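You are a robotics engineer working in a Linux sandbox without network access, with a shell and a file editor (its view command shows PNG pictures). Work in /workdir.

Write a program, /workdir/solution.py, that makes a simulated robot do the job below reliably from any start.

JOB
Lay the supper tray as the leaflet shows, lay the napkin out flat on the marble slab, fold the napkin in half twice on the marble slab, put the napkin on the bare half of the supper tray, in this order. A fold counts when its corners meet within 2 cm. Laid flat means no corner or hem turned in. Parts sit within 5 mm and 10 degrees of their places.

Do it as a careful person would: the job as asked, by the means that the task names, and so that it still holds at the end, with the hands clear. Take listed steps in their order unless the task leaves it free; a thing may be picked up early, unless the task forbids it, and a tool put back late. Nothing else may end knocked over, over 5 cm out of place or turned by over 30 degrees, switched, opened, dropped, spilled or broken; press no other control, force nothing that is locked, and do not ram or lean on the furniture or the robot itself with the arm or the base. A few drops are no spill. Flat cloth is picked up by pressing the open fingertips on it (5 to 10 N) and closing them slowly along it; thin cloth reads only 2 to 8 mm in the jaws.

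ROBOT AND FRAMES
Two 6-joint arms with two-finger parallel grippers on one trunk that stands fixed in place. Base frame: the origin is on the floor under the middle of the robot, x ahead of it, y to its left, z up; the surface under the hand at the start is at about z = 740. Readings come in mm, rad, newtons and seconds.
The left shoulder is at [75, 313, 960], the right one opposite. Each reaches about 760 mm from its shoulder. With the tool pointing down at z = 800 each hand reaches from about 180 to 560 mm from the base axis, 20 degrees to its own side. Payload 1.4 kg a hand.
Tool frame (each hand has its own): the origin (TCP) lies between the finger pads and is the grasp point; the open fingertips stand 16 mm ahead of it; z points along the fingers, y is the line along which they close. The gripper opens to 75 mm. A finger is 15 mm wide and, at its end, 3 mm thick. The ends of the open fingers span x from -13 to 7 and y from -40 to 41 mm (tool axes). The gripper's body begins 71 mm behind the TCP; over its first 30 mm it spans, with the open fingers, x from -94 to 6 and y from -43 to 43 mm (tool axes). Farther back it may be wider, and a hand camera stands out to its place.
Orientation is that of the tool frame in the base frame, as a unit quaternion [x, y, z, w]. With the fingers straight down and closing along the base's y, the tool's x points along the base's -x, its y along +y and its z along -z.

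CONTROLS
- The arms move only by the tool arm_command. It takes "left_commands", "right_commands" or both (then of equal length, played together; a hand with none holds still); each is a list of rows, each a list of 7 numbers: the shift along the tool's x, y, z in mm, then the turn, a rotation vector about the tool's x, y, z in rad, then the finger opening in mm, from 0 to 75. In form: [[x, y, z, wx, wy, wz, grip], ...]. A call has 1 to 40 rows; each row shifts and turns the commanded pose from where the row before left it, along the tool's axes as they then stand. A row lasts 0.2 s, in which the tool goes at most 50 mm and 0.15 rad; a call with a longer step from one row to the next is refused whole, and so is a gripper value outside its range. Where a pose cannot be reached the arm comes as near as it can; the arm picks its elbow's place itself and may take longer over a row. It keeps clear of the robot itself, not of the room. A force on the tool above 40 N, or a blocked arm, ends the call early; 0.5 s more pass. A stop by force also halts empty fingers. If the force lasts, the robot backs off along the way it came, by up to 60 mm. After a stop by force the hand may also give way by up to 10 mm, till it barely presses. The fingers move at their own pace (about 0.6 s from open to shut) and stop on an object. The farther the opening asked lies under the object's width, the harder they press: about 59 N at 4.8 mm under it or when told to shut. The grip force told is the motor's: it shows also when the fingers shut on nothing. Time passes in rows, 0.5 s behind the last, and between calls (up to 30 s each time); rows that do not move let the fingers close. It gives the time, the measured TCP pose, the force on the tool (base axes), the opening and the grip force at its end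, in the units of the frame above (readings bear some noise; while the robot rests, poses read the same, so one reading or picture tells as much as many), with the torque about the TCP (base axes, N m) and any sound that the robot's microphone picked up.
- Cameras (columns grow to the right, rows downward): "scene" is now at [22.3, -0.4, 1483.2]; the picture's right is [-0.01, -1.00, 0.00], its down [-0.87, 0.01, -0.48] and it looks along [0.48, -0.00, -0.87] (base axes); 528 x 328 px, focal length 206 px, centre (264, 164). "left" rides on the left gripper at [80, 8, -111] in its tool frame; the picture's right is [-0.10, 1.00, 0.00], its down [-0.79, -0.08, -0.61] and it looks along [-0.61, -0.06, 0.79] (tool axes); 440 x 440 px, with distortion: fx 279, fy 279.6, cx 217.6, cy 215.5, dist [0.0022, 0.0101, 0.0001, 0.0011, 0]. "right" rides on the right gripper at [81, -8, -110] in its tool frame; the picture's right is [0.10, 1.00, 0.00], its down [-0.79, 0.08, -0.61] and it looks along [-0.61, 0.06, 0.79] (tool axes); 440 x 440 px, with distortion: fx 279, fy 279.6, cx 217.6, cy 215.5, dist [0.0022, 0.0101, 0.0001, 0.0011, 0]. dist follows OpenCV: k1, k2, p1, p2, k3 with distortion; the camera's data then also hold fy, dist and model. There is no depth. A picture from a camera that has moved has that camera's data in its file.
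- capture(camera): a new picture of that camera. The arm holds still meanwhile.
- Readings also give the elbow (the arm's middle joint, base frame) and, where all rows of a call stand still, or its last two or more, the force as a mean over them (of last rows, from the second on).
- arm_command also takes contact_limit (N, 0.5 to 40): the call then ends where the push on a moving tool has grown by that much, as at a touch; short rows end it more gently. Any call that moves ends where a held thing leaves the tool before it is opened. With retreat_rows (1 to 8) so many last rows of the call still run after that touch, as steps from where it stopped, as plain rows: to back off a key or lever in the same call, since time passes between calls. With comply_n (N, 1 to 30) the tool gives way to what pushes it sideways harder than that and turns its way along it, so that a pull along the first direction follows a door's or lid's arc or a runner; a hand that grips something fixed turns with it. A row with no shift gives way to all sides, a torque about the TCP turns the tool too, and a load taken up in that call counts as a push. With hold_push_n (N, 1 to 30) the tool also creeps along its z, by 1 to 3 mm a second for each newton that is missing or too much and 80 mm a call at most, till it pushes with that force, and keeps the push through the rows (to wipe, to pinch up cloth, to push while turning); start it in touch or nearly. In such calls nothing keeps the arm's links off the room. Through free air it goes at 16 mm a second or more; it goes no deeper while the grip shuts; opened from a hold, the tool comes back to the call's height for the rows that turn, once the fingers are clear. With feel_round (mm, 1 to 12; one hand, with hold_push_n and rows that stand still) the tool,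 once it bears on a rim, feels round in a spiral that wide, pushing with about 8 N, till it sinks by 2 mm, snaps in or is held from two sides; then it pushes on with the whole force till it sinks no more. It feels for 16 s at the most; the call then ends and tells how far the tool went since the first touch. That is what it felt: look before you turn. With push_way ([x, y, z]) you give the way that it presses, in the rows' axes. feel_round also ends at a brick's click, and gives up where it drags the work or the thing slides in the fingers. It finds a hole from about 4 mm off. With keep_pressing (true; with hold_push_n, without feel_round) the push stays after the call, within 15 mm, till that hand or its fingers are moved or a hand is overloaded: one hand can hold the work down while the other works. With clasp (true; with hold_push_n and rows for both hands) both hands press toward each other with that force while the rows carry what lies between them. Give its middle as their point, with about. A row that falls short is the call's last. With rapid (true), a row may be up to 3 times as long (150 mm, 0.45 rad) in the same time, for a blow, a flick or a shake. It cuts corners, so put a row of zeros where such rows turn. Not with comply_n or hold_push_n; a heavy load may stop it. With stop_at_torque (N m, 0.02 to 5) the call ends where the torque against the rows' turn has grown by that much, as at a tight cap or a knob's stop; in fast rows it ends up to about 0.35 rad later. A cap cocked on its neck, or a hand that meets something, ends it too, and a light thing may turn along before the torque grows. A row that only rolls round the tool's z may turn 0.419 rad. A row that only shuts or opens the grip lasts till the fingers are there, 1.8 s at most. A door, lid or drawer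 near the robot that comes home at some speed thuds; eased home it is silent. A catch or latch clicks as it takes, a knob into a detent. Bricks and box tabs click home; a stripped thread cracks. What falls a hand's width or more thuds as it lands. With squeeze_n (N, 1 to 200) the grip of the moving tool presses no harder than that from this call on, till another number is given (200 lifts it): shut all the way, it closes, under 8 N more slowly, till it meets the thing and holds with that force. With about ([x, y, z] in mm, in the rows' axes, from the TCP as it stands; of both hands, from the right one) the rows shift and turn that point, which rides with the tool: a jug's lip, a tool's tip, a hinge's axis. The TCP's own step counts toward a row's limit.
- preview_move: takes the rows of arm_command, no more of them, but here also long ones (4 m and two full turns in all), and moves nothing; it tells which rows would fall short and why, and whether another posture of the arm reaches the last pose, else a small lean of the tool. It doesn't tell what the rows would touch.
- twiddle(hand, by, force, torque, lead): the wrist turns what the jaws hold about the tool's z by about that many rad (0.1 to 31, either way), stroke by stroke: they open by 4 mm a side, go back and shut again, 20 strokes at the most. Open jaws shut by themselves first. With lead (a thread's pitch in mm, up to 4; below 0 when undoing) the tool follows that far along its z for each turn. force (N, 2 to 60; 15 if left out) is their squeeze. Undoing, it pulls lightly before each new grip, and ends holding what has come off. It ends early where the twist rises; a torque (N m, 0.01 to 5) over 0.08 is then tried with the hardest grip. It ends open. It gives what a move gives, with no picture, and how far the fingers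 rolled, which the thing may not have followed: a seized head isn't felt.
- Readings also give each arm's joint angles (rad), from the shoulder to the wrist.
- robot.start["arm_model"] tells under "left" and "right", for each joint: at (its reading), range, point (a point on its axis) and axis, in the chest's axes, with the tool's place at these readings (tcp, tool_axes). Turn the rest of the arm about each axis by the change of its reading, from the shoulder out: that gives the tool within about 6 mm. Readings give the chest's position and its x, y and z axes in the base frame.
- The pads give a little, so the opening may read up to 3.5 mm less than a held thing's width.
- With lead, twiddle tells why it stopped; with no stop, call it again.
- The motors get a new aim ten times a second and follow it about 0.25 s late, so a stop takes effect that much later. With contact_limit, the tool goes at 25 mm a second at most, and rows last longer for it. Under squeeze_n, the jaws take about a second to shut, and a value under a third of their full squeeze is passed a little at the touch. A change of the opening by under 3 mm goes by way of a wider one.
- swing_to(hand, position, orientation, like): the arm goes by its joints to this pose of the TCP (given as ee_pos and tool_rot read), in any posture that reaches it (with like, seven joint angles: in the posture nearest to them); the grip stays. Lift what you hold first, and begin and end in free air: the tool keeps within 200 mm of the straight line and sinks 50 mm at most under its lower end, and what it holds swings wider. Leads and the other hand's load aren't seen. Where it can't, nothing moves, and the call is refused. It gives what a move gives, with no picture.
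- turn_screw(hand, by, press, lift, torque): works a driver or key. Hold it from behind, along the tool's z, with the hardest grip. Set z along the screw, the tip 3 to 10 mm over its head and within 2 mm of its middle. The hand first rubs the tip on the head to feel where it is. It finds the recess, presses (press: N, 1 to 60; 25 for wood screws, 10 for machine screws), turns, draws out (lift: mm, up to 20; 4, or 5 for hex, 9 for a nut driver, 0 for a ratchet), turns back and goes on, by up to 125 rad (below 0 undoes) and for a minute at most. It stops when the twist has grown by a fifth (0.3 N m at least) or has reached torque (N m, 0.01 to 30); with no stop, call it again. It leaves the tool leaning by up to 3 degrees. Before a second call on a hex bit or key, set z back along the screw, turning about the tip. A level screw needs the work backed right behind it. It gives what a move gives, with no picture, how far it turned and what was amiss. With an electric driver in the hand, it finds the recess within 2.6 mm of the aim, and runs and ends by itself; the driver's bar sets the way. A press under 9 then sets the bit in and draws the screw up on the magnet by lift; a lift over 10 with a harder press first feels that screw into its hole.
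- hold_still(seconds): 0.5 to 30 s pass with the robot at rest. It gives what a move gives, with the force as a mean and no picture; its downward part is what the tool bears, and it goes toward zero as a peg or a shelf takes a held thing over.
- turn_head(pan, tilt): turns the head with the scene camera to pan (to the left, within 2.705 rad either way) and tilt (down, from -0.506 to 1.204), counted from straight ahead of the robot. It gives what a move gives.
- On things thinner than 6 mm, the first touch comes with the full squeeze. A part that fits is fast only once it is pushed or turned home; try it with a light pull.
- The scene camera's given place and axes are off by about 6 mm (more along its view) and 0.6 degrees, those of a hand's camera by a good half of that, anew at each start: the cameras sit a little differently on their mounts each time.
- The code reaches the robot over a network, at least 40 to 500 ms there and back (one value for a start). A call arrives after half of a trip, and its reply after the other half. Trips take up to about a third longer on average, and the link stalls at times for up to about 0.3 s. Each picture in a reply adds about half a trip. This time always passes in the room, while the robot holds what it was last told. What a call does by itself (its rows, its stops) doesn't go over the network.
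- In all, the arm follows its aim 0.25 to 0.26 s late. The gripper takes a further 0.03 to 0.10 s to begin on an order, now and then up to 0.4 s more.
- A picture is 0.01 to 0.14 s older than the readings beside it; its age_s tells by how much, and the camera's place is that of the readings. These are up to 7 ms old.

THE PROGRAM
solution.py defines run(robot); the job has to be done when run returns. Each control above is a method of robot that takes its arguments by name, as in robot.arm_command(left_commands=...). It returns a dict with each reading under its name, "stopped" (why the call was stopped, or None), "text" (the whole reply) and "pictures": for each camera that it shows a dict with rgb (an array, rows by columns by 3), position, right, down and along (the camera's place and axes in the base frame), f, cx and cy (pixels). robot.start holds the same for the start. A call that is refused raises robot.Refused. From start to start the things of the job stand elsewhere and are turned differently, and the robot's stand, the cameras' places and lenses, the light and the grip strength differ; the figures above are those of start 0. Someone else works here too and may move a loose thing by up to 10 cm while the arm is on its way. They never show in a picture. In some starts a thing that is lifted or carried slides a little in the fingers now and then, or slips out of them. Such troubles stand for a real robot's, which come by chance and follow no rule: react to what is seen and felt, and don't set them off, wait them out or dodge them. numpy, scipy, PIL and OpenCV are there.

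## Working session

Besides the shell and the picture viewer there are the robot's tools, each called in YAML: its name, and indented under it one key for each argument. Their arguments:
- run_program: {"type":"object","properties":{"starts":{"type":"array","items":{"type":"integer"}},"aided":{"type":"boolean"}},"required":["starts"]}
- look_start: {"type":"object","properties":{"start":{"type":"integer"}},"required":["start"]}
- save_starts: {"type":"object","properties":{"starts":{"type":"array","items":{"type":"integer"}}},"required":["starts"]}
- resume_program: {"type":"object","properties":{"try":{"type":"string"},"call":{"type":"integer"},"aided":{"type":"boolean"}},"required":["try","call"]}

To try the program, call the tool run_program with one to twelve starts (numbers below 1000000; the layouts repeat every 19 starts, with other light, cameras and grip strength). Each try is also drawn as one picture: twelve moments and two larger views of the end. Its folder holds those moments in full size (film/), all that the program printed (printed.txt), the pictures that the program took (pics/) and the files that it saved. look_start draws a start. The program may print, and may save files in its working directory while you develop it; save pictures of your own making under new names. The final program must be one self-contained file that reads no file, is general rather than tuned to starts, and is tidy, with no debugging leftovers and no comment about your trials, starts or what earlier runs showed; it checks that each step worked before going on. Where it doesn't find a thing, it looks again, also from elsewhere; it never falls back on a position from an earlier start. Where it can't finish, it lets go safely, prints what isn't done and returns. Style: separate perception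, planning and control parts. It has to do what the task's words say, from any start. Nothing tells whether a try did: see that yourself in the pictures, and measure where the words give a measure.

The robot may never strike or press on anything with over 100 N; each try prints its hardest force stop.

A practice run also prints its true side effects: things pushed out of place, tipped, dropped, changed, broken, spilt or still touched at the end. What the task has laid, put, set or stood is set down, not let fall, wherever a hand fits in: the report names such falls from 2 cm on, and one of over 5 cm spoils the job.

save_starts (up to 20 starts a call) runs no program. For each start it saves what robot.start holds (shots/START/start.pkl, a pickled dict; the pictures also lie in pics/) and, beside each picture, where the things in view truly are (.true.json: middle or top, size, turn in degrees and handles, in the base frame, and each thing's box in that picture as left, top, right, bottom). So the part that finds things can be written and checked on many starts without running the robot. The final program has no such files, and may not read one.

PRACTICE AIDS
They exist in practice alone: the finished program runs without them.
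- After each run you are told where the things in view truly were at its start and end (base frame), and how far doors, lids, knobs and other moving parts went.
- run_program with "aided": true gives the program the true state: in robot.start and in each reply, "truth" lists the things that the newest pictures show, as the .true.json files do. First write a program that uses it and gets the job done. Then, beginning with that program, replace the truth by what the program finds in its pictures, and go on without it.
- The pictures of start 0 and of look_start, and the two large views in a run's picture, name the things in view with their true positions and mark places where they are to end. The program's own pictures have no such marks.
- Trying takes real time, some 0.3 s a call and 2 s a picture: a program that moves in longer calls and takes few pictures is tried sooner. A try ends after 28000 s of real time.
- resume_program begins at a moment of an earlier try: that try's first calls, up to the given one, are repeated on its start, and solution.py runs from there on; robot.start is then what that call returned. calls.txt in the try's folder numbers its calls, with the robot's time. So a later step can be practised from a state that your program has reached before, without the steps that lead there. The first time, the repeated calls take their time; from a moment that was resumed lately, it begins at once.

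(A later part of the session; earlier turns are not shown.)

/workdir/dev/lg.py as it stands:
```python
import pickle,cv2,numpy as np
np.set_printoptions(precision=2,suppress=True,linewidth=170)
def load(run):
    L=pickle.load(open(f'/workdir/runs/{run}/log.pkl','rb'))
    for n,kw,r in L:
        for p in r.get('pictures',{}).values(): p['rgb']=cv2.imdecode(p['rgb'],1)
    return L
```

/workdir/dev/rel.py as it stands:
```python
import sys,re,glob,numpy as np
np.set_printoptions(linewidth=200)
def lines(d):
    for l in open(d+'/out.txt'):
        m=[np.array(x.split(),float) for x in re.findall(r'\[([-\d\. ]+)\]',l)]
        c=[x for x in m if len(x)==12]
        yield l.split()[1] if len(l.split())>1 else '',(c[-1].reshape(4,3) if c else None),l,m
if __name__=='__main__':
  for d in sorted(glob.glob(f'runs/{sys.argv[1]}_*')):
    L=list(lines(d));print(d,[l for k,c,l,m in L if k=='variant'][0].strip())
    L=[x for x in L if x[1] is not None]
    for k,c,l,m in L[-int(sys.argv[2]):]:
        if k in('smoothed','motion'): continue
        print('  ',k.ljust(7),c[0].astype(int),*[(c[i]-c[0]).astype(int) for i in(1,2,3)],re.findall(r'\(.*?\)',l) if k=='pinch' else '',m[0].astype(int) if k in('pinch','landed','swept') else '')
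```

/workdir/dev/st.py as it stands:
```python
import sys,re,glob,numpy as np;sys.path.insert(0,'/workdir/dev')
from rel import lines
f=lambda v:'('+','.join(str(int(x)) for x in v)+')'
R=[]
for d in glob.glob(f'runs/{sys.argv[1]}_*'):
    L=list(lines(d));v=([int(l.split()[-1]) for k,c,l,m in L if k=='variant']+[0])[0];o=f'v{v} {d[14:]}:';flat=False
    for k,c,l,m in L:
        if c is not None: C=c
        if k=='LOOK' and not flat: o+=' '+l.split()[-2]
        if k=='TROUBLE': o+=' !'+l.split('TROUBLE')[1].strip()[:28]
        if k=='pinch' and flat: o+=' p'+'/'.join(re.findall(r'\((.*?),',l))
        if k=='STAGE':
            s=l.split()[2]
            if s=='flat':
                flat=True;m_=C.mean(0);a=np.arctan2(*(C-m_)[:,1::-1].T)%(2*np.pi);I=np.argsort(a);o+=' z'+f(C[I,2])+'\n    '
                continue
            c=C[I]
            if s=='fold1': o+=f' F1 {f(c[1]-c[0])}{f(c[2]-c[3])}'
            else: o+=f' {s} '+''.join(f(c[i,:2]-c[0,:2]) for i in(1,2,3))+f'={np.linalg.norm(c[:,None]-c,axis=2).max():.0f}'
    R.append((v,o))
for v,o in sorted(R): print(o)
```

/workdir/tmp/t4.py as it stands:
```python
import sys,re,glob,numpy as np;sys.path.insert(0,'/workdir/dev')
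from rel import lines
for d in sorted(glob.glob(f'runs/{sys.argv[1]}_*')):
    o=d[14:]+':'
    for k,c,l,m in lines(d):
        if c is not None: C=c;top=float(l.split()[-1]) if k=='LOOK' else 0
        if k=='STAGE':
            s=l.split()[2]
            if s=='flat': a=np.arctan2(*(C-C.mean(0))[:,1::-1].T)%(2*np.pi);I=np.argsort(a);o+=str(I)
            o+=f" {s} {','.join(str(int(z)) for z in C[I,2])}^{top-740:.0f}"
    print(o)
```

```bash
cd /workdir && python3 dev/st.py 033; python3 tmp/t4.py 033; python3 dev/st.py 029; cat dev/ov.py; ls runs | grep 033
```

```text
v0 70: 0.32 0.42 0.94 0.95 z(1,1,5,1)
     p2.0/1.9 F1 (-19,-18,16)(-3,1,16) F1 (-20,-20,15)(-2,1,17) p2.4 fold2 (-22,-23)(-54,-10)(-109,-88)=141 creased (-22,-22)(-54,-9)(-111,-84)=139 p1.9 tray (-17,-21)(-39,-4)(-81,-122)=147
v1 40: 0.32 0.38 0.96 0.96 z(1,1,7,1)
     p1.8/1.7 F1 (-5,-10,11)(-8,-1,0) F1 (-6,-9,11)(-7,0,1) p2.5 fold2 (-7,-12)(9,6)(-46,-71)=100 creased (-8,-13)(9,6)(-44,-67)=97 p2.0 tray (-13,-13)(1,5)(-52,-44)=82
v2 46: 0.32 0.44 0.88 0.96 0.96 z(8,18,2,15)
     p1.8/1.9 F1 (-13,17,-4)(3,8,13) F1 (-17,16,-5)(2,6,11) p2.5 fold2 (-15,16)(-20,13)(-17,-5)=24 creased (-15,16)(-19,13)(-16,-5)=23 p3.9 tray (-16,7)(-15,4)(-15,-11)=19
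v3 45: 0.32 0.48 0.85 0.93 0.94 z(12,14,7,8)
     p1.9/1.9 F1 (-15,10,1)(11,12,0) F1 (-19,13,0)(10,10,3) p2.2 fold2 (-19,13)(5,-6)(-14,-8)=31 creased (-19,13)(5,-5)(-13,-8)=30 p3.4 tray (-18,3)(-1,-10)(-24,-23)=34
v4 41: 0.32 0.4 0.95 0.96 z(1,1,9,1)
     p1.7/1.9 F1 (12,-11,4)(7,4,16) F1 (6,-14,3)(-2,-1,16) p1.7
v5 71: 0.32 0.43 0.84 0.94 0.94 z(3,15,1,14)
     p2.1/2.1 F1 (5,11,3)(51,30,-11) F1 (2,13,2)(50,30,-13) p2.1 fold2 (3,15)(-5,-10)(-45,-16)=57 creased (2,17)(-3,-9)(-43,-16)=56 p1.5 tray (5,22)(0,-6)(-43,-15)=61
v6 67: 0.32 0.42 0.86 0.96 0.96 z(6,16,3,11)
     p2.3/1.8 F1 (-1,4,0)(18,10,2) F1 (-1,4,0)(18,11,3) p2.5
v7 48: 0.32 0.45 0.95 0.94 z(1,2,13,1)
     p1.7/2.1 F1 (-9,-7,17)(-4,-5,10) F1 (-9,-7,17)(-4,-5,10) p1.9
v8 52: 0.32 0.48 0.83 0.96 0.96 z(2,14,6,9)
     p1.7/1.7 F1 (-4,10,0)(23,14,-3) F1 (-5,10,0)(19,11,-2) p2.4 fold2 (-4,9)(7,-7)(-7,-12)=27 creased (-3,9)(7,-8)(-6,-12)=27 ironed (-4,9)(7,-7)(-2,-8)=23 p3.4 tray (-2,4)(4,-12)(-3,-26)=31
v9 64: 0.32 0.4 0.94 0.93 z(1,1,6,1)
    
v10 51: 0.32 0.46 0.94 0.93 z(1,1,3,1)
     p1.8/1.8 F1 (-15,-3,13)(-1,-2,11) F1 (-15,-3,13)(-1,-2,11) p2.4 fold2 (-15,-2)(2,5)(3,-5)=19 creased (-15,-3)(3,3)(3,-6)=19 ironed (-9,4)(4,5)(9,-5)=20 p2.1 tray (-11,-2)(-1,0)(7,-6)=19
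v11 55: 0.32 0.44 0.96 0.95 z(1,1,13,1)
     p1.8/1.8 F1 (-12,-10,9)(9,7,0) F1 (-12,-9,9)(10,6,0) p3.2 fold2 (-13,-9)(-1,7)(-11,7)=24 creased (-13,-10)(-1,5)(-10,6)=24 ironed (-14,-11)(1,12)(-6,11)=28 p2.4 tray (-15,-12)(-1,8)(-5,9)=26
40:[0 3 2 1] flat 1,1,7,1^17 fold1 1,12,1,1^16 fold1 1,12,2,1^15 fold2 1,11,12,45^45 creased 1,10,10,45^45 tray 9,15,18,54^54
41:[0 3 2 1] flat 1,1,9,1^11 fold1 1,5,17,1^17 fold1 1,4,17,1^17
45:[0 1 2 3] flat 12,14,7,8^15 fold1 3,4,8,8^16 fold1 4,4,11,8^16 fold2 1,3,7,13^28 creased 1,2,6,12^27 tray 10,12,13,16^39
46:[0 1 2 3] flat 8,18,2,15^18 fold1 5,1,22,9^24 fold1 6,1,21,10^21 fold2 4,1,3,6^28 creased 4,1,3,5^28 tray 11,9,9,12^36
48:[0 3 2 1] flat 1,2,13,1^15 fold1 1,18,11,1^18 fold1 1,18,11,1^18
51:[0 3 2 1] flat 1,1,3,1^15 fold1 1,14,12,1^15 fold1 1,14,12,1^14 fold2 1,9,12,8^27 creased 1,9,11,8^28 ironed 1,6,5,4^26 tray 9,16,15,13^32
52:[0 1 2 3] flat 2,14,6,9^14 fold1 1,1,6,9^16 fold1 1,1,6,8^16 fold2 1,1,15,18^41 creased 1,1,15,18^36 ironed 1,1,13,15^29 tray 10,10,21,19^35
55:[0 3 2 1] flat 1,1,13,1^14 fold1 1,10,1,1^16 fold1 1,10,1,1^16 fold2 1,6,20,18^26 creased 1,6,20,18^25 ironed 1,4,9,10^16 tray 9,12,20,20^24
64:[0 3 2 1] flat 1,1,6,1^17
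67:[0 1 2 3] flat 6,16,3,11^16 fold1 1,1,7,5^20 fold1 1,1,8,5^18
70:[0 3 2 1] flat 1,1,5,1^13 fold1 1,17,17,1^17 fold1 1,16,18,1^18 fold2 1,15,4,15^32 creased 1,15,4,7^27 tray 9,23,14,16^37
71:[0 1 2 3] flat 3,15,1,14^16 fold1 2,5,2,13^26 fold1 2,4,1,14^24 fold2 3,4,12,4^28 creased 3,4,12,5^23 tray 10,12,22,13^33
v0 29: 0.32 0.4 !the fingers closed on nothin 0.41 0.84 0.93 0.94 z(5,16,1,14)
     p2.2/2.0 F1 (0,9,0)(10,16,8) p8.1 fold2 (-3,10)(0,9)(-11,4)=17 ironed (-6,13)(-3,11)(-8,9)=22 p2.5 tray (-14,6)(-9,2)(-12,-10)=18 end (-14,0)(-11,0)(-17,0)=21
v1 14: 0.32 0.45 0.83 0.97 0.97 z(1,13,4,10)
     p2.0/2.0 F1 (3,-8,2)(5,7,5) p2.9 fold2 (3,-8)(-5,-6)(-11,-5)=25 ironed (4,-7)(-4,5)(-2,3)=16 p4.1 tray (5,-15)(2,-19)(1,-27)=28 end (-1,7)(-4,6)(-8,5)=26
v2 32: 0.32 0.46 0.85 0.94 0.95 z(7,15,1,17)
     p2.3/1.8 F1 (-6,0,1)(-2,5,11) p2.1 fold2 (-3,0)(-2,5)(4,-10)=17 ironed (-1,-1)(0,4)(11,-11)=19 p2.1 tray (-1,-1)(-2,4)(13,-12)=22 end (-1,0)(-2,-5)(4,3)=16
v3 17: 0.32 0.44 !a hand was stopped 0.48 0.85 0.84 0.89 !a hand was stopped 0.89 !the fingers closed on nothin 0.89 0.81 0.84
v4 21: 0.32 0.46 !a hand was stopped 0.48 0.88 0.96 0.94 z(5,18,15,14)
     p1.9/1.9 F1 (-2,2,0)(21,10,-9) p3.5 fold2 (-2,3)(19,12)(-6,4)=34 ironed (5,3)(20,10)(2,15)=26 p5.8 tray (6,2)(15,0)(-6,-11)=25 end (7,0)(0,1)(-15,-1)=25
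v5 36: 0.32 0.44 !a hand was stopped 0.47 0.85 0.96 0.96 z(9,16,1,12)
     p1.9/1.5 F1 (-8,9,-3)(-4,3,-2) p2.9 fold2 (-9,7)(2,15)(4,12)=15 ironed (-9,7)(3,16)(6,14)=17 p7.3 tray (-8,2)(1,12)(5,-5)=17 !stroke a hand was stopped end (-9,2)(3,11)(8,-2)=17
v6 3: 0.32 0.41 0.95 0.95 z(1,1,7,1)
     p1.6/2.0 !the napkin can't be carried  F1 (-70,-14,3)(-34,-2,1) p2.4 fold2 (-69,-19)(-31,1)(18,-4)=88 ironed (-70,-15)(-31,7)(24,-4)=95 p2.0 tray (-68,-30)(-35,2)(22,1)=95 !stroke the napkin slipped, o end (-70,-28)(-38,1)(22,0)=96
v7 10: 0.32 0.43 0.89 0.91 0.95 0.92 0.91 0.88 0.85 !an arm was stopped on its wa 0.85
v8 8: 0.32 0.44 0.88 0.96 0.97 z(5,7,1,10)
     p1.7/1.5 F1 (-6,-2,5)(-18,-3,13) p2.3 fold2 (-4,-4)(2,9)(10,-9)=20 ironed (-4,-4)(8,7)(17,-11)=22 p10.5 tray (-3,-6)(7,1)(14,-18)=23 end (-6,-1)(8,-4)(6,11)=19
v9 13: 0.32 0.46 !the fingers closed on nothin 0.48 0.85 0.96 0.96 z(7,15,1,13)
     p1.8/1.8 F1 (-15,3,2)(-10,1,-2) p3.0 fold2 (-15,2)(-5,2)(-6,1)=21 ironed (-12,1)(0,7)(6,3)=18 p3.4 tray (-11,-2)(0,0)(4,-14)=19 end (-11,0)(1,2)(3,-2)=21
v10 7: 0.32 0.43 0.85 0.95 0.96 z(7,13,2,9)
     p2.0/2.0 F1 (4,9,0)(22,8,4) p2.0 fold2 (5,9)(12,-19)(-20,-24)=44 ironed (4,9)(11,-20)(-21,-25)=44 p2.5 tray (3,6)(14,-24)(-17,-37)=49 end (3,6)(12,-24)(-16,-29)=41
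v11 2: 0.32 0.42 0.86 0.95 0.96 z(10,12,3,11)
     p1.5/2.0 F1 (-12,11,-6)(6,5,7) p2.2 fold2 (-9,8)(1,6)(-12,3)=14 ironed (-7,8)(5,2)(5,-2)=16 p2.9 tray (-10,4)(2,-1)(-1,-8)=15 end (-10,1)(1,0)(-2,-1)=13
import sys;sys.path.insert(0,'/workdir/dev')
from vw import *
cols=int(sys.argv[1]);size=int(sys.argv[2]);out=[]
for run in sys.argv[3:]:
    run,*sel=run.replace('runs/','').split(':')
    L=load(run);V=views(run,os.environ.get('BASE'));i=-1;row=[]
    for n,kw,r in L:
        if not n.startswith('note'): i+=1
        if n=='note:napkin':
            vs=[V[k] for k in sorted(V) if k<=i][-kw['count']:];g=S.Grid(kw['slab']-220,kw['slab']+220,440/size/2)
            im=cv2.resize(np.uint8(S.mosaic(vs,g.points(kw['slab'][2]+3),lambda v:v.rgb)[0]),(size,size),interpolation=cv2.INTER_AREA)
            for p,c in zip(vs[-1].truth['napkin']['own_corners'],((0,255,0),(0,255,255),(0,0,255),(255,255,0))): cv2.circle(im,tuple(np.int32(g.pixel(p)/2)),2,c,-1)
            im=top(im);cv2.putText(im,run[9:]+':'+str(i),(2,12),0,.4,(0,255,0));row.append(im)
    if sel: row=[row[int(k)] for k in sel if -len(row)<=int(k)<len(row)]
    out+=row
save(out,cols)
033_start40
033_start41
033_start45
033_start46
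033_start48
033_start51
033_start52
033_start55
033_start64
033_start67
033_start70
033_start71
```

```bash
cd /workdir && python3 dev/ov.py 6 300 033_start51:-7:-6:-5:-4:-2:-1 033_start70:-6:-5:-4:-3:-2:-1 033_start46:-6:-5:-4:-3:-2:-1 033_start71:-6:-5:-4:-3:-2:-1 && cat runs/033_start51/out.txt | cut -c1-220
```

```text
37 cal 0.22796290023042878 1881
37 variant 10
42 LOOK 0.3 [206  58 219 205] [41  7  0 21 18  6 20 27] [353 291   1 363 166   1 297 111   1 219 259   1] 0.32 800.0
48 pinch [(2.4, -40, 0)] [377 279  12] [376 282  10 375 178   1 296 104   1 223 266   1] 0.33 794.0
54 LOOK 0.46 [208 120 250 258] [27  1  8 32  9  5 14 14] [474 399   1 472 253   1 393 126  11 314 317  10] 0.46 789.0
63 pinch [(1.8, 92, -4), (1.8, 117, 24)] [333 306  10 402 143  10] [483 403   1 469 251   0 410 129  13 307 318  13] 0.45 786.0
68 landed [276 352  10 284 134  16] [90, 82] [-4. -7.  0.  3.  9.  6.] [527 424   1 544 147   1 278 125  18 250 391   1] 0.87 770.0
74 swept [244 358  10 244 126   9] [528 424   1 541 146   1 253 129   3 246 412   1] 0.94 754.0
80 LOOK 0.93 [283 283 279 283] [ 6  8 25  4  2 10  8  5] [528 424   1 541 146   1 253 129   3 246 412   1] 0.94 754.0
86 smoothed [528 424   1 539 150   1 253 129   3 246 412   1] 0.93 755.0
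90 smoothed [529 426   1 539 150   1 253 129   3 246 412   1] 0.93 755.0
94 LOOK 0.94 [285 278 279 285] [ 7  9 16  6  4  9  4  3] [529 426   1 539 150   1 253 129   3 246 412   1] 0.93 755.0
94 STAGE flat
101 pinch [(1.8, 79, 0), (1.8, 94, 9)] [279 393  12 274 153   9] [524 428   1 530 141   1 278 130  11 278 407  15] 0.88 769.0
104 watch [173. 193.] [473 411   1 465 127   1 283 130 141 277 414 140] [280 400 139 280 151 141]
107 watch [43. 61.] [471 411   1 465 127   1 404 126  50 407 408  51] [410 395  50 402 147  53]
108 landed [429 394  12 423 146  16] [92, 91] [-4. -0.  1. -0.  4.  5.] [471 411   1 465 127   1 425 125  13 426 407  13] 0.5 774.0
115 swept [493 396  10 478 140   6] [472 411   1 471 129   0 474 127   1 457 408  14] 0.49 755.0
121 LOOK 0.5 [140 297 145 295] [ 6  1 15  5  3  7  4  3] [472 411   1 470 128   1 469 126  12 457 408  14] 0.49 755.0
121 STAGE fold1
124 pressed [472 411   1 470 128   1 469 126  12 457 408  14] 0.49 755.0
130 pressed [472 411   1 470 128   1 469 126  12 457 408  14] 0.5 755.0
136 pressed [472 411   1 470 128   1 469 126  12 457 408  14] 0.5 754.0
141 LOOK 0.49 [141 294 140 294] [5 1 9 7 3 3 4 2] [472 411   1 470 128   1 469 126  12 457 408  14] 0.5 754.0
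141 STAGE fold1
145 pinch [(2.4, 1, 0)] [399 144  10] [468 407   1 449 125   1 455 124  29 454 401  14] 0.47 769.0
147 watch [176. 182.] [468 407   1 450 202  79 458 201  99 454 401  14] [ 398  224   83  324 -397  220]
149 watch [65. 70.] [468 407   1 455 313  58 464 319  75 454 402  14] [ 407  337   50  324 -397  220]
150 landed [400 360  12] [0] [-0.  1.  0.] [468 408   1 447 339  30 455 349  47 453 401  15] 0.25 787.0
153 swept [391 424  15] [468 408   1 471 403   8 470 413  12 453 406   9] 0.25 767.0
158 LOOK 0.25 [153 139 149 141] [3 2 6 6 3 2 4 2] [468 408   1 471 403   8 470 413  12 453 406   9] 0.25 767.0
158 STAGE fold2
163 pressed [468 407   1 471 400   9 471 410  11 453 404   9] 0.26 768.0
168 LOOK 0.25 [153 143 149 139] [4 4 7 2 2 2 7 3] [468 407   1 471 401   8 471 410  11 453 404   9] 0.26 768.0
168 STAGE creased
172 smoothed [460 414   1 469 409   4 464 419   5 451 418   6] 0.27 766.0
176 LOOK 0.26 [151 144 153 141] [3 5 9 2 2 3 5 3] [460 414   1 469 409   4 464 419   5 451 418   6] 0.27 766.0
176 STAGE ironed
180 pinch [(2.1, -49, 0)] [339 300  11] [454 417   1 462 413   5 456 421   6 444 420   7] 0.24 765.0
182 landed [ 232 -155   23] [-44] [4. 1. 3.] [325 -10   9 332 -16  13 324 -11  15 314 -12  16] 0.25 774.0
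188 swept [ 210 -175   23] [325 -12   9 332 -18  13 324 -12  15 314 -14  16] 0.26 772.0
193 LOOK 0.23 [152 134 143 129] [9 5 7 2 5 2 7 5] [325 -12   9 332 -18  13 324 -12  15 314 -14  16] 0.26 772.0
193 STAGE tray
```

View /workdir/tmp/a.png

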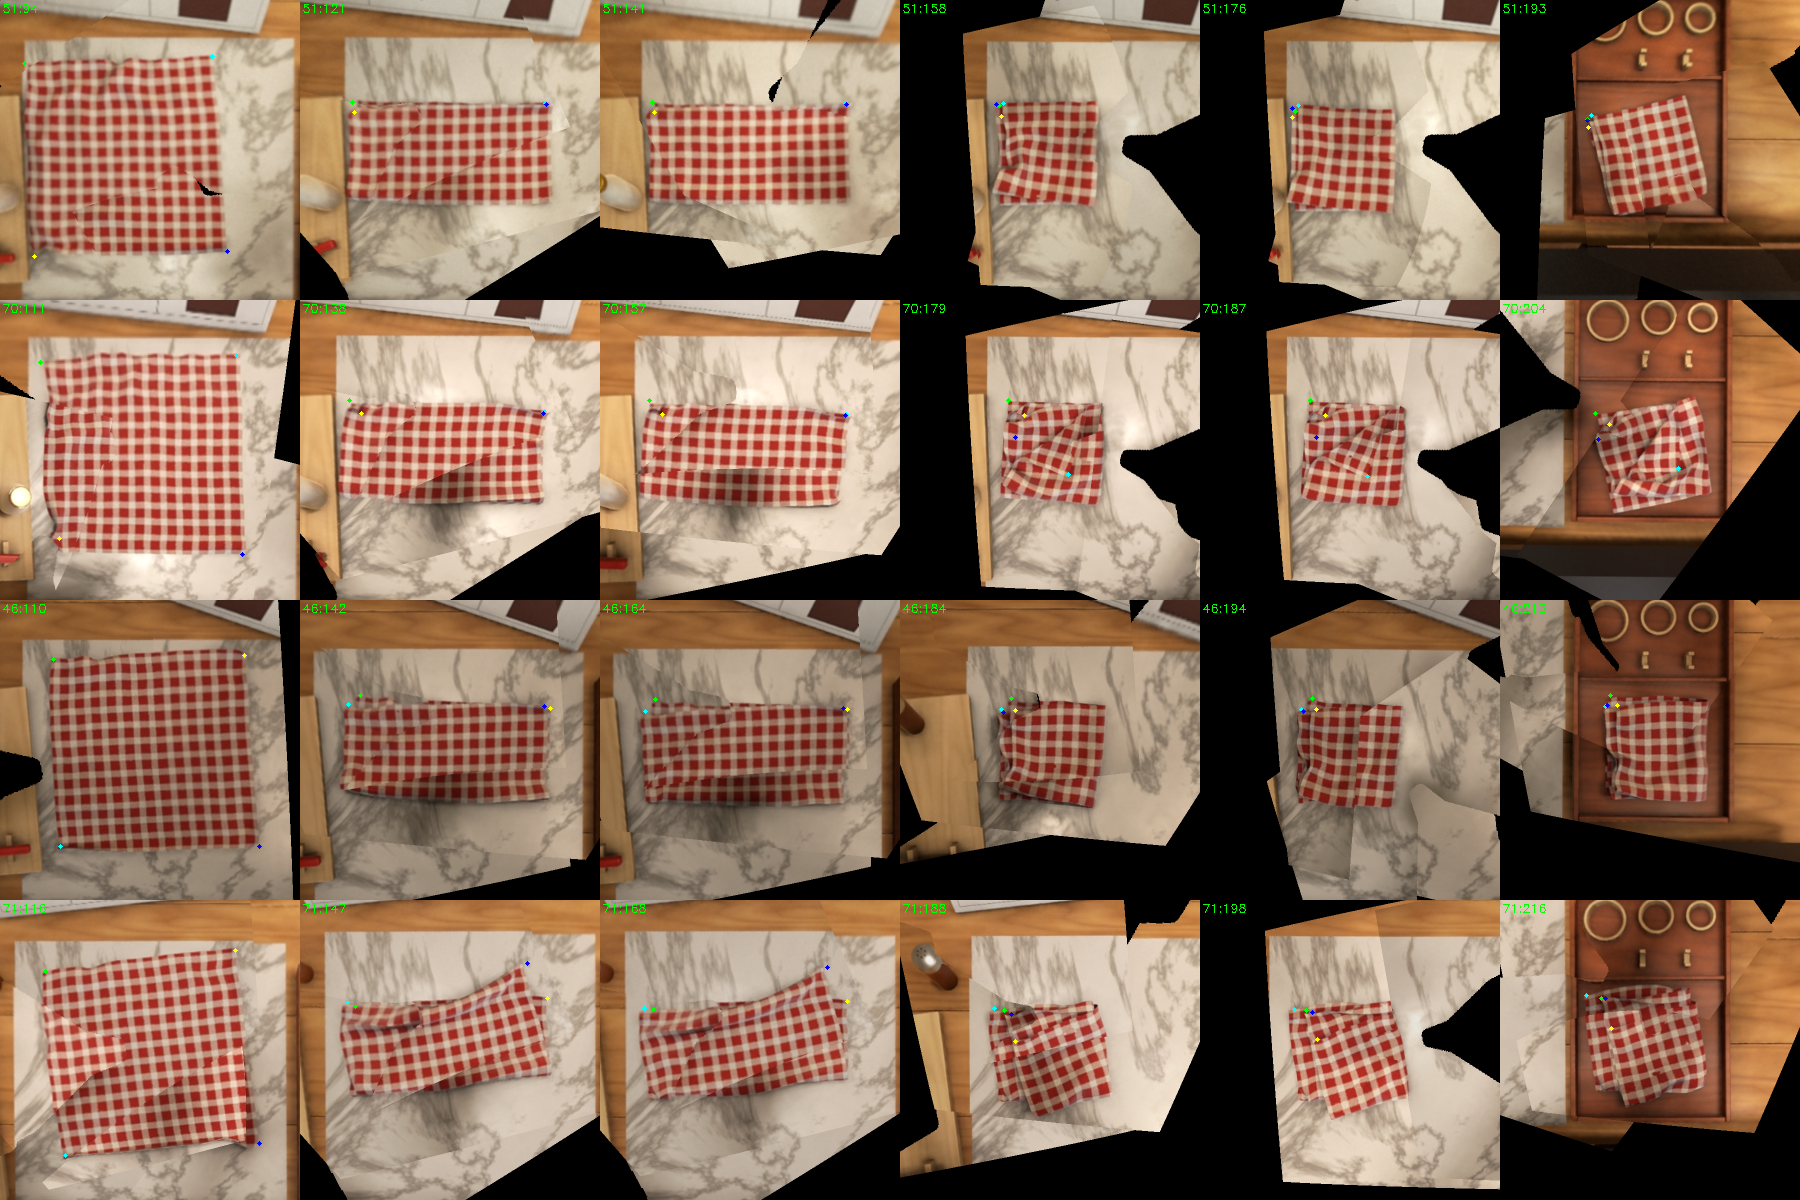

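```bash
cd /workdir && cat dev/pv.py; for s in 70 40 41 48 67 46 71; do echo == $s; grep -A30 'STAGE flat' runs/033_start$s/out.txt | grep -v pressed | cut -c1-200 | grep -v STAGE | head -14; done; python3 dev/pv.py 033_start51 4 440 102-107 146-149
```

```text
# pv.py RUN cols size first last : hand pictures of a run -> tmp/a.png
import sys;sys.path.insert(0,'/workdir/dev')
from lg import *
run,cols,size=sys.argv[1],int(sys.argv[2]),int(sys.argv[3])
c=[l for l in load(run) if not l[0].startswith('note')]
sel=[]
for a in sys.argv[4:]:
    lo,hi=(a.split('-')*2)[:2];sel+=range(int(lo),min(int(hi)+1,len(c)))
out=[]
for i in sel or range(1,len(c)):
    if c[i][0]=='capture':
        p=cv2.resize(list(c[i][2]['pictures'].values())[0]['rgb'][:370,35:405],(size,size),interpolation=cv2.INTER_AREA);cv2.putText(p,str(i),(3,14),0,.5,(0,255,0));out.append(p)
while len(out)%cols: out.append(out[0]*0)
cv2.imwrite('/workdir/tmp/a.png',np.vstack([np.hstack(out[i:i+cols]) for i in range(0,len(out),cols)])[...,::-1])
== 70
118 pinch [(2.0, 83, -4), (1.9, 89, 5)] [279 369  11 269 128  10] [529 402   1 528 113   1 271 111  13 279 378  13] 0.9 769.0
121 watch [179. 181.] [462 405   1 462 119   1 279 111 148 282 381 140] [283 373 139 277 125 144]
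124 watch [61. 53.] [467 406   1 456 120   1 401 118  53 404 387  50] [406 379  49 398 134  52]
125 landed [431 381  12 414 137  15] [89, 88] [ 0. -1.  1. -1.  6.  4.] [469 407   1 455 121   1 416 122  17 429 390  13] 0.46 774.0
132 swept [484 380  10 465 130  15] [470 407   1 455 121   1 457 121  14 457 389  15] 0.5 756.0
138 LOOK 0.48 [141 291 139 296] [ 1  7  9 11  5  4  3  5] [470 407   1 455 121   1 452 122  17 451 389  17] 0.49 757.0
157 LOOK 0.49 [143 300 139 292] [12  8  9  9  6  4  4  5] [470 407   1 450 118   1 448 119  18 450 387  16] 0.49 758.0
163 pinch [(2.4, -12, 0)] [388 140  10] [468 398   1 434 110   1 445 110  13 448 376  16] 0.47 774.0
165 watch [157. 180.] [468 398   1 402 168  40 457 214  77 448 376  16] [ 392  221   83  322 -395  219]
167 watch [37. 60.] [468 398   1 396 274  56 427 381  36 448 376  16] [ 398  341   48  322 -395  219]
168 landed [397 360  13] [-1] [ 1. -2.  1.] [468 398   1 368 303  36 414 384   4 448 376  16] 0.27 800.0
174 swept [399 417  17] [469 398   1 360 310  15 415 388   4 447 375  15] 0.26 772.0
179 LOOK 0.24 [142 144 138 150] [ 6 10  2  3  6  7  2  2] [469 398   1 360 310  15 415 388   4 447 375  15] 0.26 772.0
187 LOOK 0.25 [143 145 150 147] [3 7 2 9 6 4 2 2] [469 396   1 358 312   7 415 387   4 447 374  15] 0.25 767.0
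== 40
116 pinch [(1.8, 92, 0), (1.7, 85, 5)] [277 431  12 276 172  13] [526 443   1 538 151   1 280 149  19 280 427  13] 0.89 766.0
119 watch [170. 187.] [460 440   1 469 150   1 285 151 146 281 433 139] [277 437 139 282 169 141]
122 watch [54. 72.] [459 440   1 469 150   1 401 151  55 393 432  50] [389 437  49 397 172  52]
123 landed [409 437  13 419 174  16] [88, 86] [-2. -2.  2. -2.  6.  5.] [459 440   1 469 150   1 422 152  19 414 433  14] 0.49 773.0
131 swept [469 441  10 478 169  13] [462 437   1 477 153   1 470 152   1 463 428  12] 0.49 756.0
137 LOOK 0.48 [144 290 139 288] [ 8  6  8 10  3  3  4  9] [462 438   1 477 153   1 469 152   1 457 428  12] 0.48 756.0
158 LOOK 0.48 [145 291 140 287] [ 5 12  5 13  5  3  3  4] [462 438   1 477 153   1 470 153   2 456 429  12] 0.49 755.0
164 pinch [(2.5, -2, 0)] [395 181  10] [459 435   1 455 149   1 456 145  21 454 425  12] 0.46 778.0
166 watch [160. 171.] [460 435   1 398 220  55 454 227 102 454 424  12] [ 392  261   83  321 -397  219]
168 watch [47. 57.] [459 435   1 408 326  35 454 348  81 454 425  12] [ 393  376   50  321 -397  219]
169 landed [393 394  13] [1] [ 0. -0.  1.] [460 435   1 421 356  38 454 369  40 455 424  12] 0.25 782.0
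171 swept [383 449  15] [460 436   1 414 365  45 469 442  12 453 424  11] 0.26 785.0
176 LOOK 0.26 [158 163 135 133] [2 5 3 7 4 4 9 2] [460 436   1 414 365  45 469 442  12 453 424  11] 0.26 785.0
186 LOOK 0.25 [155 155 139 135] [ 4  4  2 11  2  6  4  3] [458 435   1 414 368  45 467 441  10 450 422  10] 0.25 785.0
== 41
109 pinch [(1.7, 100, 0), (1.9, 93, 15)] [257 431  13 285 189  13] [509 482   1 545 192   1 288 169  22 256 437  27] 0.89 770.0
112 watch [185. 184.] [445 473   1 476 187   1 293 168 147 256 443 153] [256 436 139 290 188 141]
115 watch [49. 57.] [438 471   1 477 187   1 415 179  53 391 453  63] [391 446  50 411 201  50]
116 landed [405 447  11 433 202  18] [96, 94] [-2. -2. -0. -2.  6.  7.] [439 471   1 477 187   1 435 180  21 406 453  24] 0.45 772.0
124 swept [463 457  10 493 205  15] [437 472   1 493 193   1 500 197  17 449 461   5] 0.48 757.0
130 LOOK 0.49 [135 292 146 299] [ 4 10 11  4  4 10  3  5] [437 472   1 493 193   1 500 197  17 449 461   5] 0.48 757.0
151 LOOK 0.48 [137 295 142 291] [ 4 13  9  9  6  9  3  5] [435 473   1 490 191   1 488 190  17 441 459   4] 0.49 757.0
157 pinch [(1.7, 1, 0)] [419 194  11] [434 458   1 489 180   1 470 170  15 441 443   4] 0.47 767.0
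159 watch [163. 179.] [434 458   1 490 179   1 460 235  70 441 443   4] [ 405  271   84  322 -396  219]
160 landed [420 194  14] [10] [-1. -0.  3.] [434 458   1 493 179   1 472 183   9 441 443   4] 0.48 767.0
166 swept [430 155  13] [434 458   1 494 179   1 473 181   9 441 443   4] 0.48 764.0
Traceback (most recent call last):
  File "solution.py", line 2206, in run
    try: _run(w)
== 48
96 pinch [(1.7, 92, 0), (2.1, 91, 5)] [282 360  11 284 113  11] [530 383   1 541  91   1 288  95  33 283 368  12] 0.87 773.0
99 watch [187. 172.] [473 376   1 473  89   1 294  98 165 286 377 142] [286 369 141 291 113 145]
102 watch [59. 45.] [472 376   1 473  89   1 407  94  67 414 374  50] [413 369  49 406 112  48]
103 landed [435 369  12 428 113  14] [93, 92] [ 0.  1.  1. -1.  5.  3.] [473 376   1 473  89   1 429  95  34 436 375  13] 0.49 774.0
111 swept [495 371  12 486 111  15] [474 375   1 469  86   1 465  81  11 465 368  18] 0.5 758.0
117 LOOK 0.48 [137 296 141 283] [3 8 6 6 4 3 2 2] [474 375   1 469  86   1 465  81  11 465 368  18] 0.5 758.0
139 LOOK 0.5 [145 305 141 287] [ 3 13  4  6  4  4  2  2] [474 375   1 469  86   1 465  81  11 465 368  18] 0.5 758.0
145 pinch [(1.9, -9, 0)] [398 104  11] [474 369   1 471  80   1 457  76  25 465 360  18] 0.49 769.0
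147 watch [178. 187.] [474 369   1 467  79   1 460 167 104 465 360  18] [ 400  184   83  324 -397  219]
148 landed [399 105  14] [-1] [3. 3. 3.] [474 369   1 471  79   1 453  76  26 465 360  18] 0.49 770.0
154 swept [397  65  12] [474 369   1 472  79   1 459  69   9 465 360  18] 0.5 758.0
Traceback (most recent call last):
  File "solution.py", line 2206, in run
    try: _run(w)
== 67
124 pinch [(2.3, 79, 0), (1.8, 92, 5)] [271 321  13 273  78   9] [507 367   7 275 337  31 275  62  10 526  87  11] 0.89 775.0
127 watch [155. 161.] [432 372   7 273 345 157 280  66 140 449  93  11] [274 329 141 279  79 139]
130 watch [42. 69.] [442 375   6 369 368  67 396  91  50 437  97  11] [369 352  51 394 106  51]
131 landed [400 360  13 405 116  14] [94, 94] [-1. -2.  2.  1.  8.  3.] [443 375   6 399 377  29 408 101  12 437  98  11] 0.46 779.0
139 swept [452 363  12 454 111  13] [445 376   1 445 378   1 459 107  11 441  97   7] 0.46 760.0
145 LOOK 0.45 [135 282 128 290] [4 0 4 9 6 5 6 5] [445 376   1 444 380   1 459 103   7 441  93   5] 0.47 760.0
167 LOOK 0.46 [132 276 136 289] [2 1 6 9 4 4 3 5] [443 377   1 442 381   1 456 106   8 438  95   5] 0.48 758.0
173 pinch [(2.5, 2, 0)] [384 124  12] [440 374   2 438 378   2 454 114  37 424 110  21] 0.43 780.0
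175 watch [170. 174.] [440 374   2 437 378   2 456 192 105 421 189  95] [ 385  204   85  324 -396  218]
176 landed [384 126  14] [0] [ 1. -0.  3.] [440 374   2 437 378   2 454 108  30 422 106  22] 0.43 781.0
182 swept [386  85  16] [440 374   2 436 378   2 461 100   6 440  89   1] 0.47 765.0
Traceback (most recent call last):
  File "solution.py", line 2206, in run
    try: _run(w)
== 46
119 pinch [(1.8, 79, 0), (1.9, 92, 5)] [281 251  12 280   6  11] [526 284   9 287 268  31 285 -12  13 529   5  15] 0.89 771.0
122 watch [163. 193.] [478 267   8 286 280 158 292 -15 140 466 -10  16] [285 260 141 287   1 138]
125 watch [30. 60.] [478 267   8 419 284  67 421 -11  51 466 -11  15] [418 265  50 416   6  50]
126 landed [440 264  13 438   5  12] [93, 93] [ 1. -0.  2. -1.  4.  1.] [479 267   7 440 283  31 441 -12  14 467 -11  13] 0.49 771.0
136 swept [508 264  11 500   3   6] [494 265   5 481 282   1 489  -8   6 476 -14   5] 0.5 764.0
142 LOOK 0.49 [139 299 143 296] [ 8  6 14 13  4  7  3  4] [494 265   5 481 282   1 477  -6  22 474 -14   9] 0.5 764.0
164 LOOK 0.5 [141 308 147 285] [ 6  8 17  3  4 10  5  5] [487 271   6 470 287   1 475  -4  21 473 -10  10] 0.51 761.0
170 pinch [(2.5, -9, 0)] [408  14  12] [486 260   4 470 274   1 473  -3  25 459 -14  16] 0.46 768.0
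172 watch [167. 181.] [486 260   4 470 274   1 473 105  92 461  73  95] [ 408   94   86  323 -396  219]
174 watch [49. 64.] [486 260   3 470 275   1 472 237  54 470 207  59] [ 414  212   53  323 -396  219]
175 landed [413 235  16] [0] [ 2. -1.  4.] [486 260   3 470 275   2 463 269  15 456 225  39] 0.25 799.0
179 swept [413 300  14] [486 267   4 471 283   1 466 280   3 469 262   6] 0.27 768.0
184 LOOK 0.26 [157 163 141 138] [ 2 12 10  1  5  5  4  2] [486 267   4 471 283   1 466 280   3 469 262   6] 0.27 768.0
194 LOOK 0.26 [151 150 154 141] [ 2  5 12  6  2  2  3  6] [486 266   4 471 282   1 467 279   3 470 261   5] 0.27 768.0
== 71
124 pinch [(2.1, 89, 0), (2.1, 70, 5)] [270 392  12 281 141  11] [500 445   3 271 404  28 277 120  22 538 162  14] 0.84 775.0
127 watch [170. 174.] [439 438   4 269 410 154 289 119 146 468 158  14] [269 398 139 288 140 137]
130 watch [49. 64.] [443 440   3 378 437  65 413 151  59 461 159  13] [378 426  50 410 176  54]
131 landed [403 431  13 422 176  12] [96, 93] [-2. -4.  2. -2.  4.  1.] [445 440   4 403 440  28 422 152  16 464 158  13] 0.45 776.0
141 swept [472 442  12 489 182  19] [454 440   2 459 451   5 516 188   2 465 158  13] 0.47 766.0
147 LOOK 0.46 [138 304 121 288] [ 2 20  7  9  9 16  5  6] [454 440   2 459 451   5 516 188   2 465 158  13] 0.47 766.0
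168 LOOK 0.47 [147 308 127 285] [ 2 25  3 20 14 11  6 14] [449 443   2 451 456   4 511 188   1 461 158  14] 0.48 764.0
174 pinch [(2.1, -2, 0)] [441 184  10] [452 435   2 453 447   6 508 177   2 471 178  21] 0.45 772.0
176 watch [166. 178.] [452 435   2 452 447   6 475 231  94 454 263  92] [ 425  261   82  322 -393  221]
178 watch [51. 64.] [452 435   2 452 448   5 451 395  26 418 375  60] [ 390  371   50  322 -393  221]
179 landed [384 391  13] [10] [-2. -2.  1.] [452 435   3 454 449   5 446 416  15 412 395  23] 0.28 771.0
183 swept [366 444  15] [452 435   3 455 450   4 447 425  12 407 419   4] 0.28 768.0
188 LOOK 0.28 [142 171 148 157] [ 6  9  6 23  5  3  8 16] [452 435   3 455 450   4 447 425  12 407 419   4] 0.28 768.0
198 LOOK 0.28 [158 154 146 164] [18  1  7 22  4  3  5 14] [452 433   3 454 450   4 449 424  12 409 417   5] 0.28 763.0
```

View /workdir/tmp/a.png

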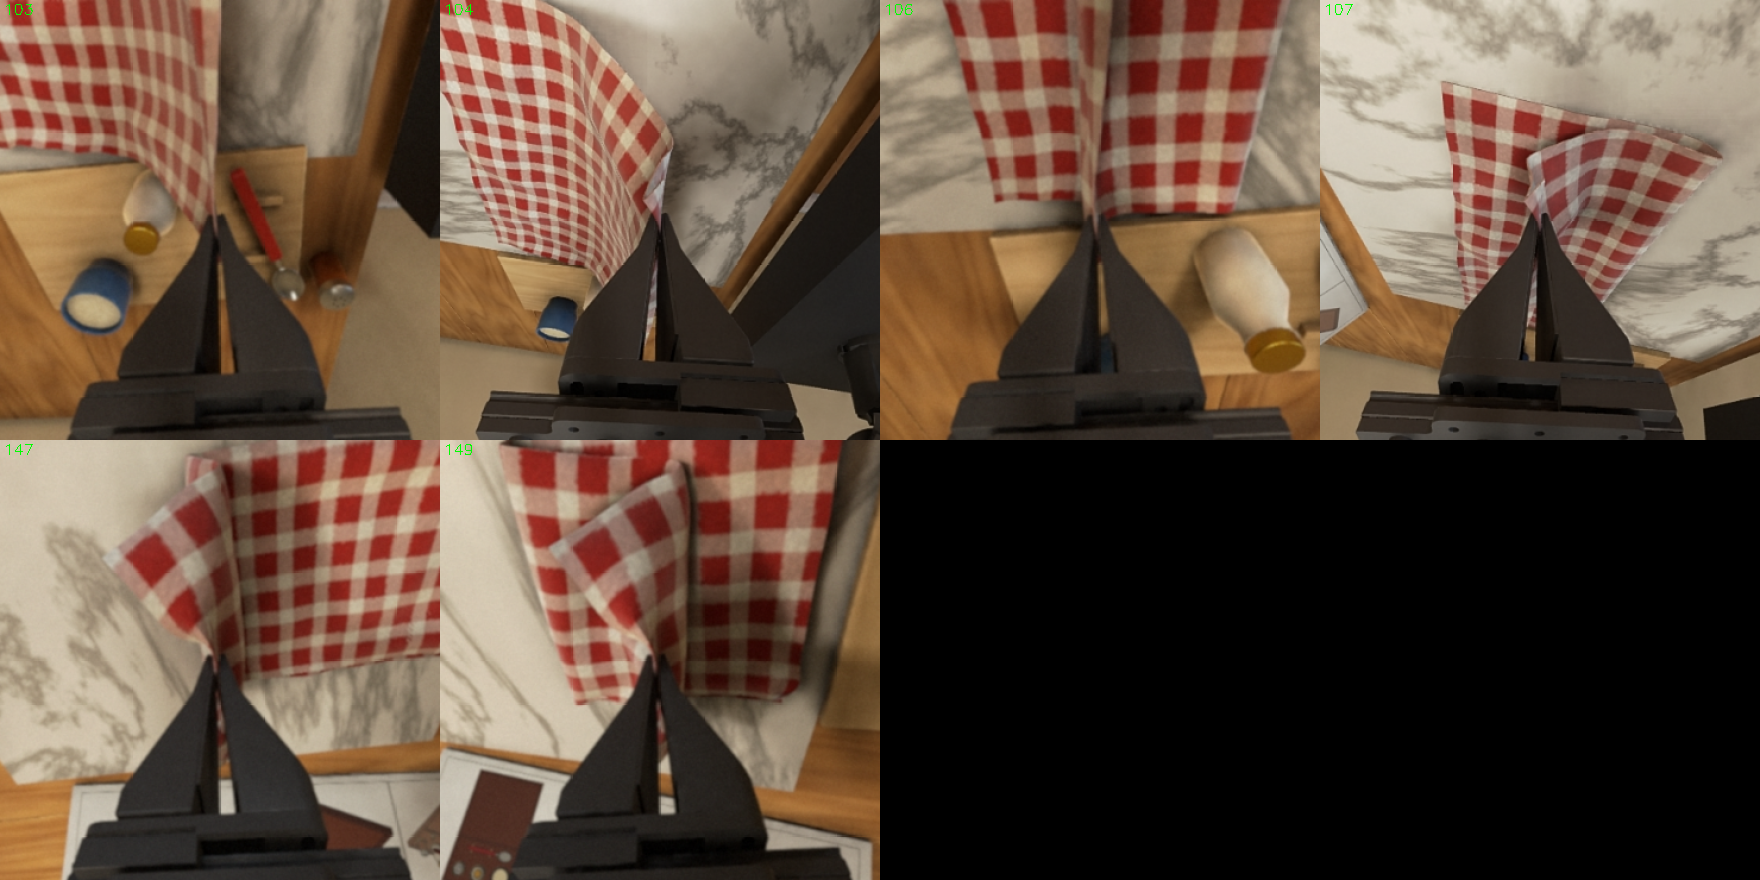

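```bash
cd /workdir && for s in 70 40 41 48 64 51 55 46 45 71 67 52; do echo == $s; sed -n 5,9p runs/033_start$s/out.txt | cut -c1-160 | grep -v swept; done; python3 dev/ov.py 6 300 033_start70:0:1:2 033_start40:0:1:2 033_start55:0:1:2 033_start46:0:1:2  033_start45:0:1:2 033_start71:0:1:2 033_start67:0:1:2 033_start52:0:1:2
```

```text
== 70
54 LOOK 0.44 [174 191 274 199] [25  0 35  6  9 18 14 12] [471 383   1 469 254   1 382 131  11 311 305   3] 0.42 792.0
63 pinch [(1.9, 99, -5), (1.8, 126, 35)] [339 300  11 394 157  18] [471 383   1 468 254   1 406 140  23 334 312  13] 0.4 790.0
71 landed [278 368  10 282 126  16] [90, 90] [-2. -8.  0.  2. 10.  6.] [527 401   1 542 119   1 280 110  19 275 379  11] 0.88 775.0
87 LOOK 0.95 [287 280 289 278] [ 7  7 18  7  2  7  9  3] [527 401   1 541 118   1 254 114   8 268 379   1] 0.94 755.0
== 40
54 LOOK 0.39 [217 121 217 197] [31 11  9  4 12 10 14 16] [474 417   1 460 314   1 349 212  12 318 386   1] 0.38 793.0
63 pinch [(1.7, 102, -14), (1.8, 106, 35)] [333 382  12 360 244  12] [474 418   1 458 313   1 368 216  18 330 399  15] 0.36 793.0
72 landed [276 414  14 283 171  18] [90, 82] [ -4. -10.   4.   3.   9.   8.] [550 422   1 545 143   1 282 148  26 278 428  15] 0.91 769.0
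86 LOOK 0.97 [284 279 290 291] [ 8  5  8 11  2  2  4  2] [550 422   1 544 143   1 259 150   6 270 431   1] 0.96 756.0
== 41
53 LOOK 0.41 [224 109 253 215] [24  3 18  6  6  9  8 11] [480 409   1 460 297   1 357 193  11 299 378   1] 0.4 788.0
60 pinch [(1.9, 98, -9), (1.7, 114, 34)] [318 361  12 362 210   7] [481 414   2 460 297   1 367 201  17 311 388   3] 0.4 788.0
68 landed [276 407  12 280 167  19] [89, 82] [-4. -8.  2.  0. 11.  9.] [525 467   1 558 186   1 278 161  29 270 432   2] 0.89 769.0
82 LOOK 0.97 [287 286 286 286] [ 4  7 15  9  3  3  5  8] [515 475   1 554 192   1 265 158   9 255 443   1] 0.95 755.0
== 48
52 LOOK 0.44 [201 173 257 203] [22 11 29  1 11  9  7 11] [470 349   1 440 213   1 331 119  11 295 305   1] 0.45 788.0
61 pinch [(2.1, 97, -19), (2.1, 112, 14)] [315 300  11 342 142   8] [472 347   1 437 212   1 348 127  19 312 331   9] 0.43 784.0
69 landed [278 343  12 282  93  14] [90, 90] [-2. -4.  2.  2.  8.  4.] [537 381   1 552  94   1 282  81  26 280 373   8] 0.9 766.0
82 LOOK 0.96 [286 281 285 286] [ 6  6 12  7  3  5  5  7] [536 381   1 552  94   1 268  80  13 277 367   2] 0.95 755.0
== 64
54 LOOK 0.41 [214 127 225 204] [28  4  3  8  7  7 15 15] [465 410   9 462 290   1 366 177  11 308 356   2] 0.4 789.0
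63 pinch [(1.8, 93, -9), (2.0, 107, 34)] [331 347  10 376 200   8] [466 412   9 460 289   1 382 183  18 331 363  16] 0.39 789.0
71 landed [279 406  13 282 164  16] [90, 75] [-1. -8.  3.  2.  8.  6.] [531 440   1 544 159   1 279 151  27 279 420  17] 0.86 777.0
83 LOOK 0.95 [285 283 287 277] [ 8  5 12  3  2  5  4  3] [531 440   1 542 159   1 252 153   9 264 420   1] 0.94 755.0
== 51
54 LOOK 0.46 [208 120 250 258] [27  1  8 32  9  5 14 14] [474 399   1 472 253   1 393 126  11 314 317  10] 0.46 789.0
63 pinch [(1.8, 92, -4), (1.8, 117, 24)] [333 306  10 402 143  10] [483 403   1 469 251   0 410 129  13 307 318  13] 0.45 786.0
68 landed [276 352  10 284 134  16] [90, 82] [-4. -7.  0.  3.  9.  6.] [527 424   1 544 147   1 278 125  18 250 391   1] 0.87 770.0
80 LOOK 0.93 [283 283 279 283] [ 6  8 25  4  2 10  8  5] [528 424   1 541 146   1 253 129   3 246 412   1] 0.94 754.0
== 55
52 LOOK 0.43 [198 138 258 210] [21  1 18 12  6  8 10 13] [471 327   1 482 202   1 419  68  11 306 231   8] 0.44 790.0
61 pinch [(1.8, 108, -19), (1.6, 134, 5)] [331 226  13 430  97  14] [471 328   1 479 199   1 434  87  26 327 245  20] 0.42 789.0
68 landed [281 303  42 280  74  10] [90, 90] [  1. -22.  32.   0.   2.   0.] [536 356   3 556  73   1 278  63  23 283 319  49] 0.89 800.0
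79 LOOK 0.97 [285 283 292 287] [ 4  7 15 14  4  4  5  2] [522 366   2 551  82   1 264  66  13 251 335   1] 0.96 756.0
== 46
54 LOOK 0.44 [199 133 253 210] [17  1  4 22  3 12 10  9] [477 282   1 468 158   1 395  29  11 315 194  10] 0.44 793.0
61 pinch [(1.9, 103, -20), (1.6, 129, 9)] [334 182  13 403  59  11] [478 283   1 467 158   1 402  54  23 331 200  24] 0.42 791.0
68 landed [279 254  15 285  44  15] [90, 90] [-1. -6.  5.  5. 15.  5.] [528 322   1 548  41   1 285  42  28 280 270  24] 0.81 769.0
82 LOOK 0.88 [283 277 290 239] [ 8  5 22  5  2  8  9  4] [526 323   1 546  43   1 267  39  14 258 275   7] 0.88 766.0
== 45
53 LOOK 0.47 [205 144 255 242] [18  3 21 28  2  9  7 14] [489 414   1 470 297   0 380 174  11 324 373  10] 0.48 786.0
60 pinch [(1.9, 84, -4), (1.6, 103, 29)] [340 365  10 388 191  12] [495 416   1 466 296   1 390 180  22 341 383  17] 0.45 785.0
64 landed [278 387  10 282 185  18] [90, 74] [-2. -8.  0.  2. 10.  8.] [490 451   1 545 184   1 278 177  29 268 397  22] 0.79 769.0
76 LOOK 0.87 [275 285 289 246] [ 4  7 33 13  3 10  9  6] [477 459   1 539 193   1 255 173   1 244 395   7] 0.85 764.0
== 71
54 LOOK 0.42 [211 103 241 233] [23  1  8 31  7 14 12 13] [479 400   2 474 303   1 397 175  11 317 344   9] 0.43 793.0
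61 pinch [(2.1, 99, -14), (2.1, 88, 30)] [336 342  11 406 206  17] [481 401   2 470 302   1 409 194  29 335 353  23] 0.39 792.0
67 landed [276 392  12 283 180  14] [89, 52] [-4. -7.  2.  3.  9.  4.] [519 444   1 544 166   1 281 175  28 278 402  23] 0.77 771.0
79 LOOK 0.86 [277 245 282 266] [14 10  4  7  6  4 27  7] [516 446   1 543 168   1 261 170  13 257 408   1] 0.84 769.0
== 67
54 LOOK 0.42 [215 109 249 234] [31  5  8 27 10  8 13 17] [474 340   4 464 245   0 390 114  11 313 289   9] 0.42 793.0
60 pinch [(1.8, 97, -4), (1.8, 130, 34)] [327 278  12 392 137   7] [478 347   4 461 241   0 402 117   8 324 299  25] 0.42 790.0
66 landed [277 320  13 282 115  17] [90, 82] [-4. -8.  3.  2. 10.  7.] [521 351   1 544  94   1 278  96  18 276 341  24] 0.81 771.0
80 LOOK 0.87 [289 245 282 261] [ 7  5 10  7  2  3 18  2] [521 351   1 544  94   1 253  96   5 262 337   8] 0.86 770.0
== 52
53 LOOK 0.49 [207 165 254 257] [37  8  9 19 17  9 14 17] [480 412   1 449 273   1 356 167  11 313 374  10] 0.48 787.0
62 pinch [(2.4, 84, 0), (2.0, 115, 30)] [328 370  12 369 196  15] [481 412   1 447 272   1 377 173  20 331 376  23] 0.45 786.0
67 landed [272 393  11 282 178  16] [90, 89] [ -8. -11.   1.   2.  12.   6.] [473 411   1 533 161   1 281 158  22 274 399  22] 0.77 770.0
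81 LOOK 0.83 [273 246 280 261] [ 2  6 22  8  3  5 11  5] [473 411   1 533 161   1 254 164   1 255 406   7] 0.83 768.0
```

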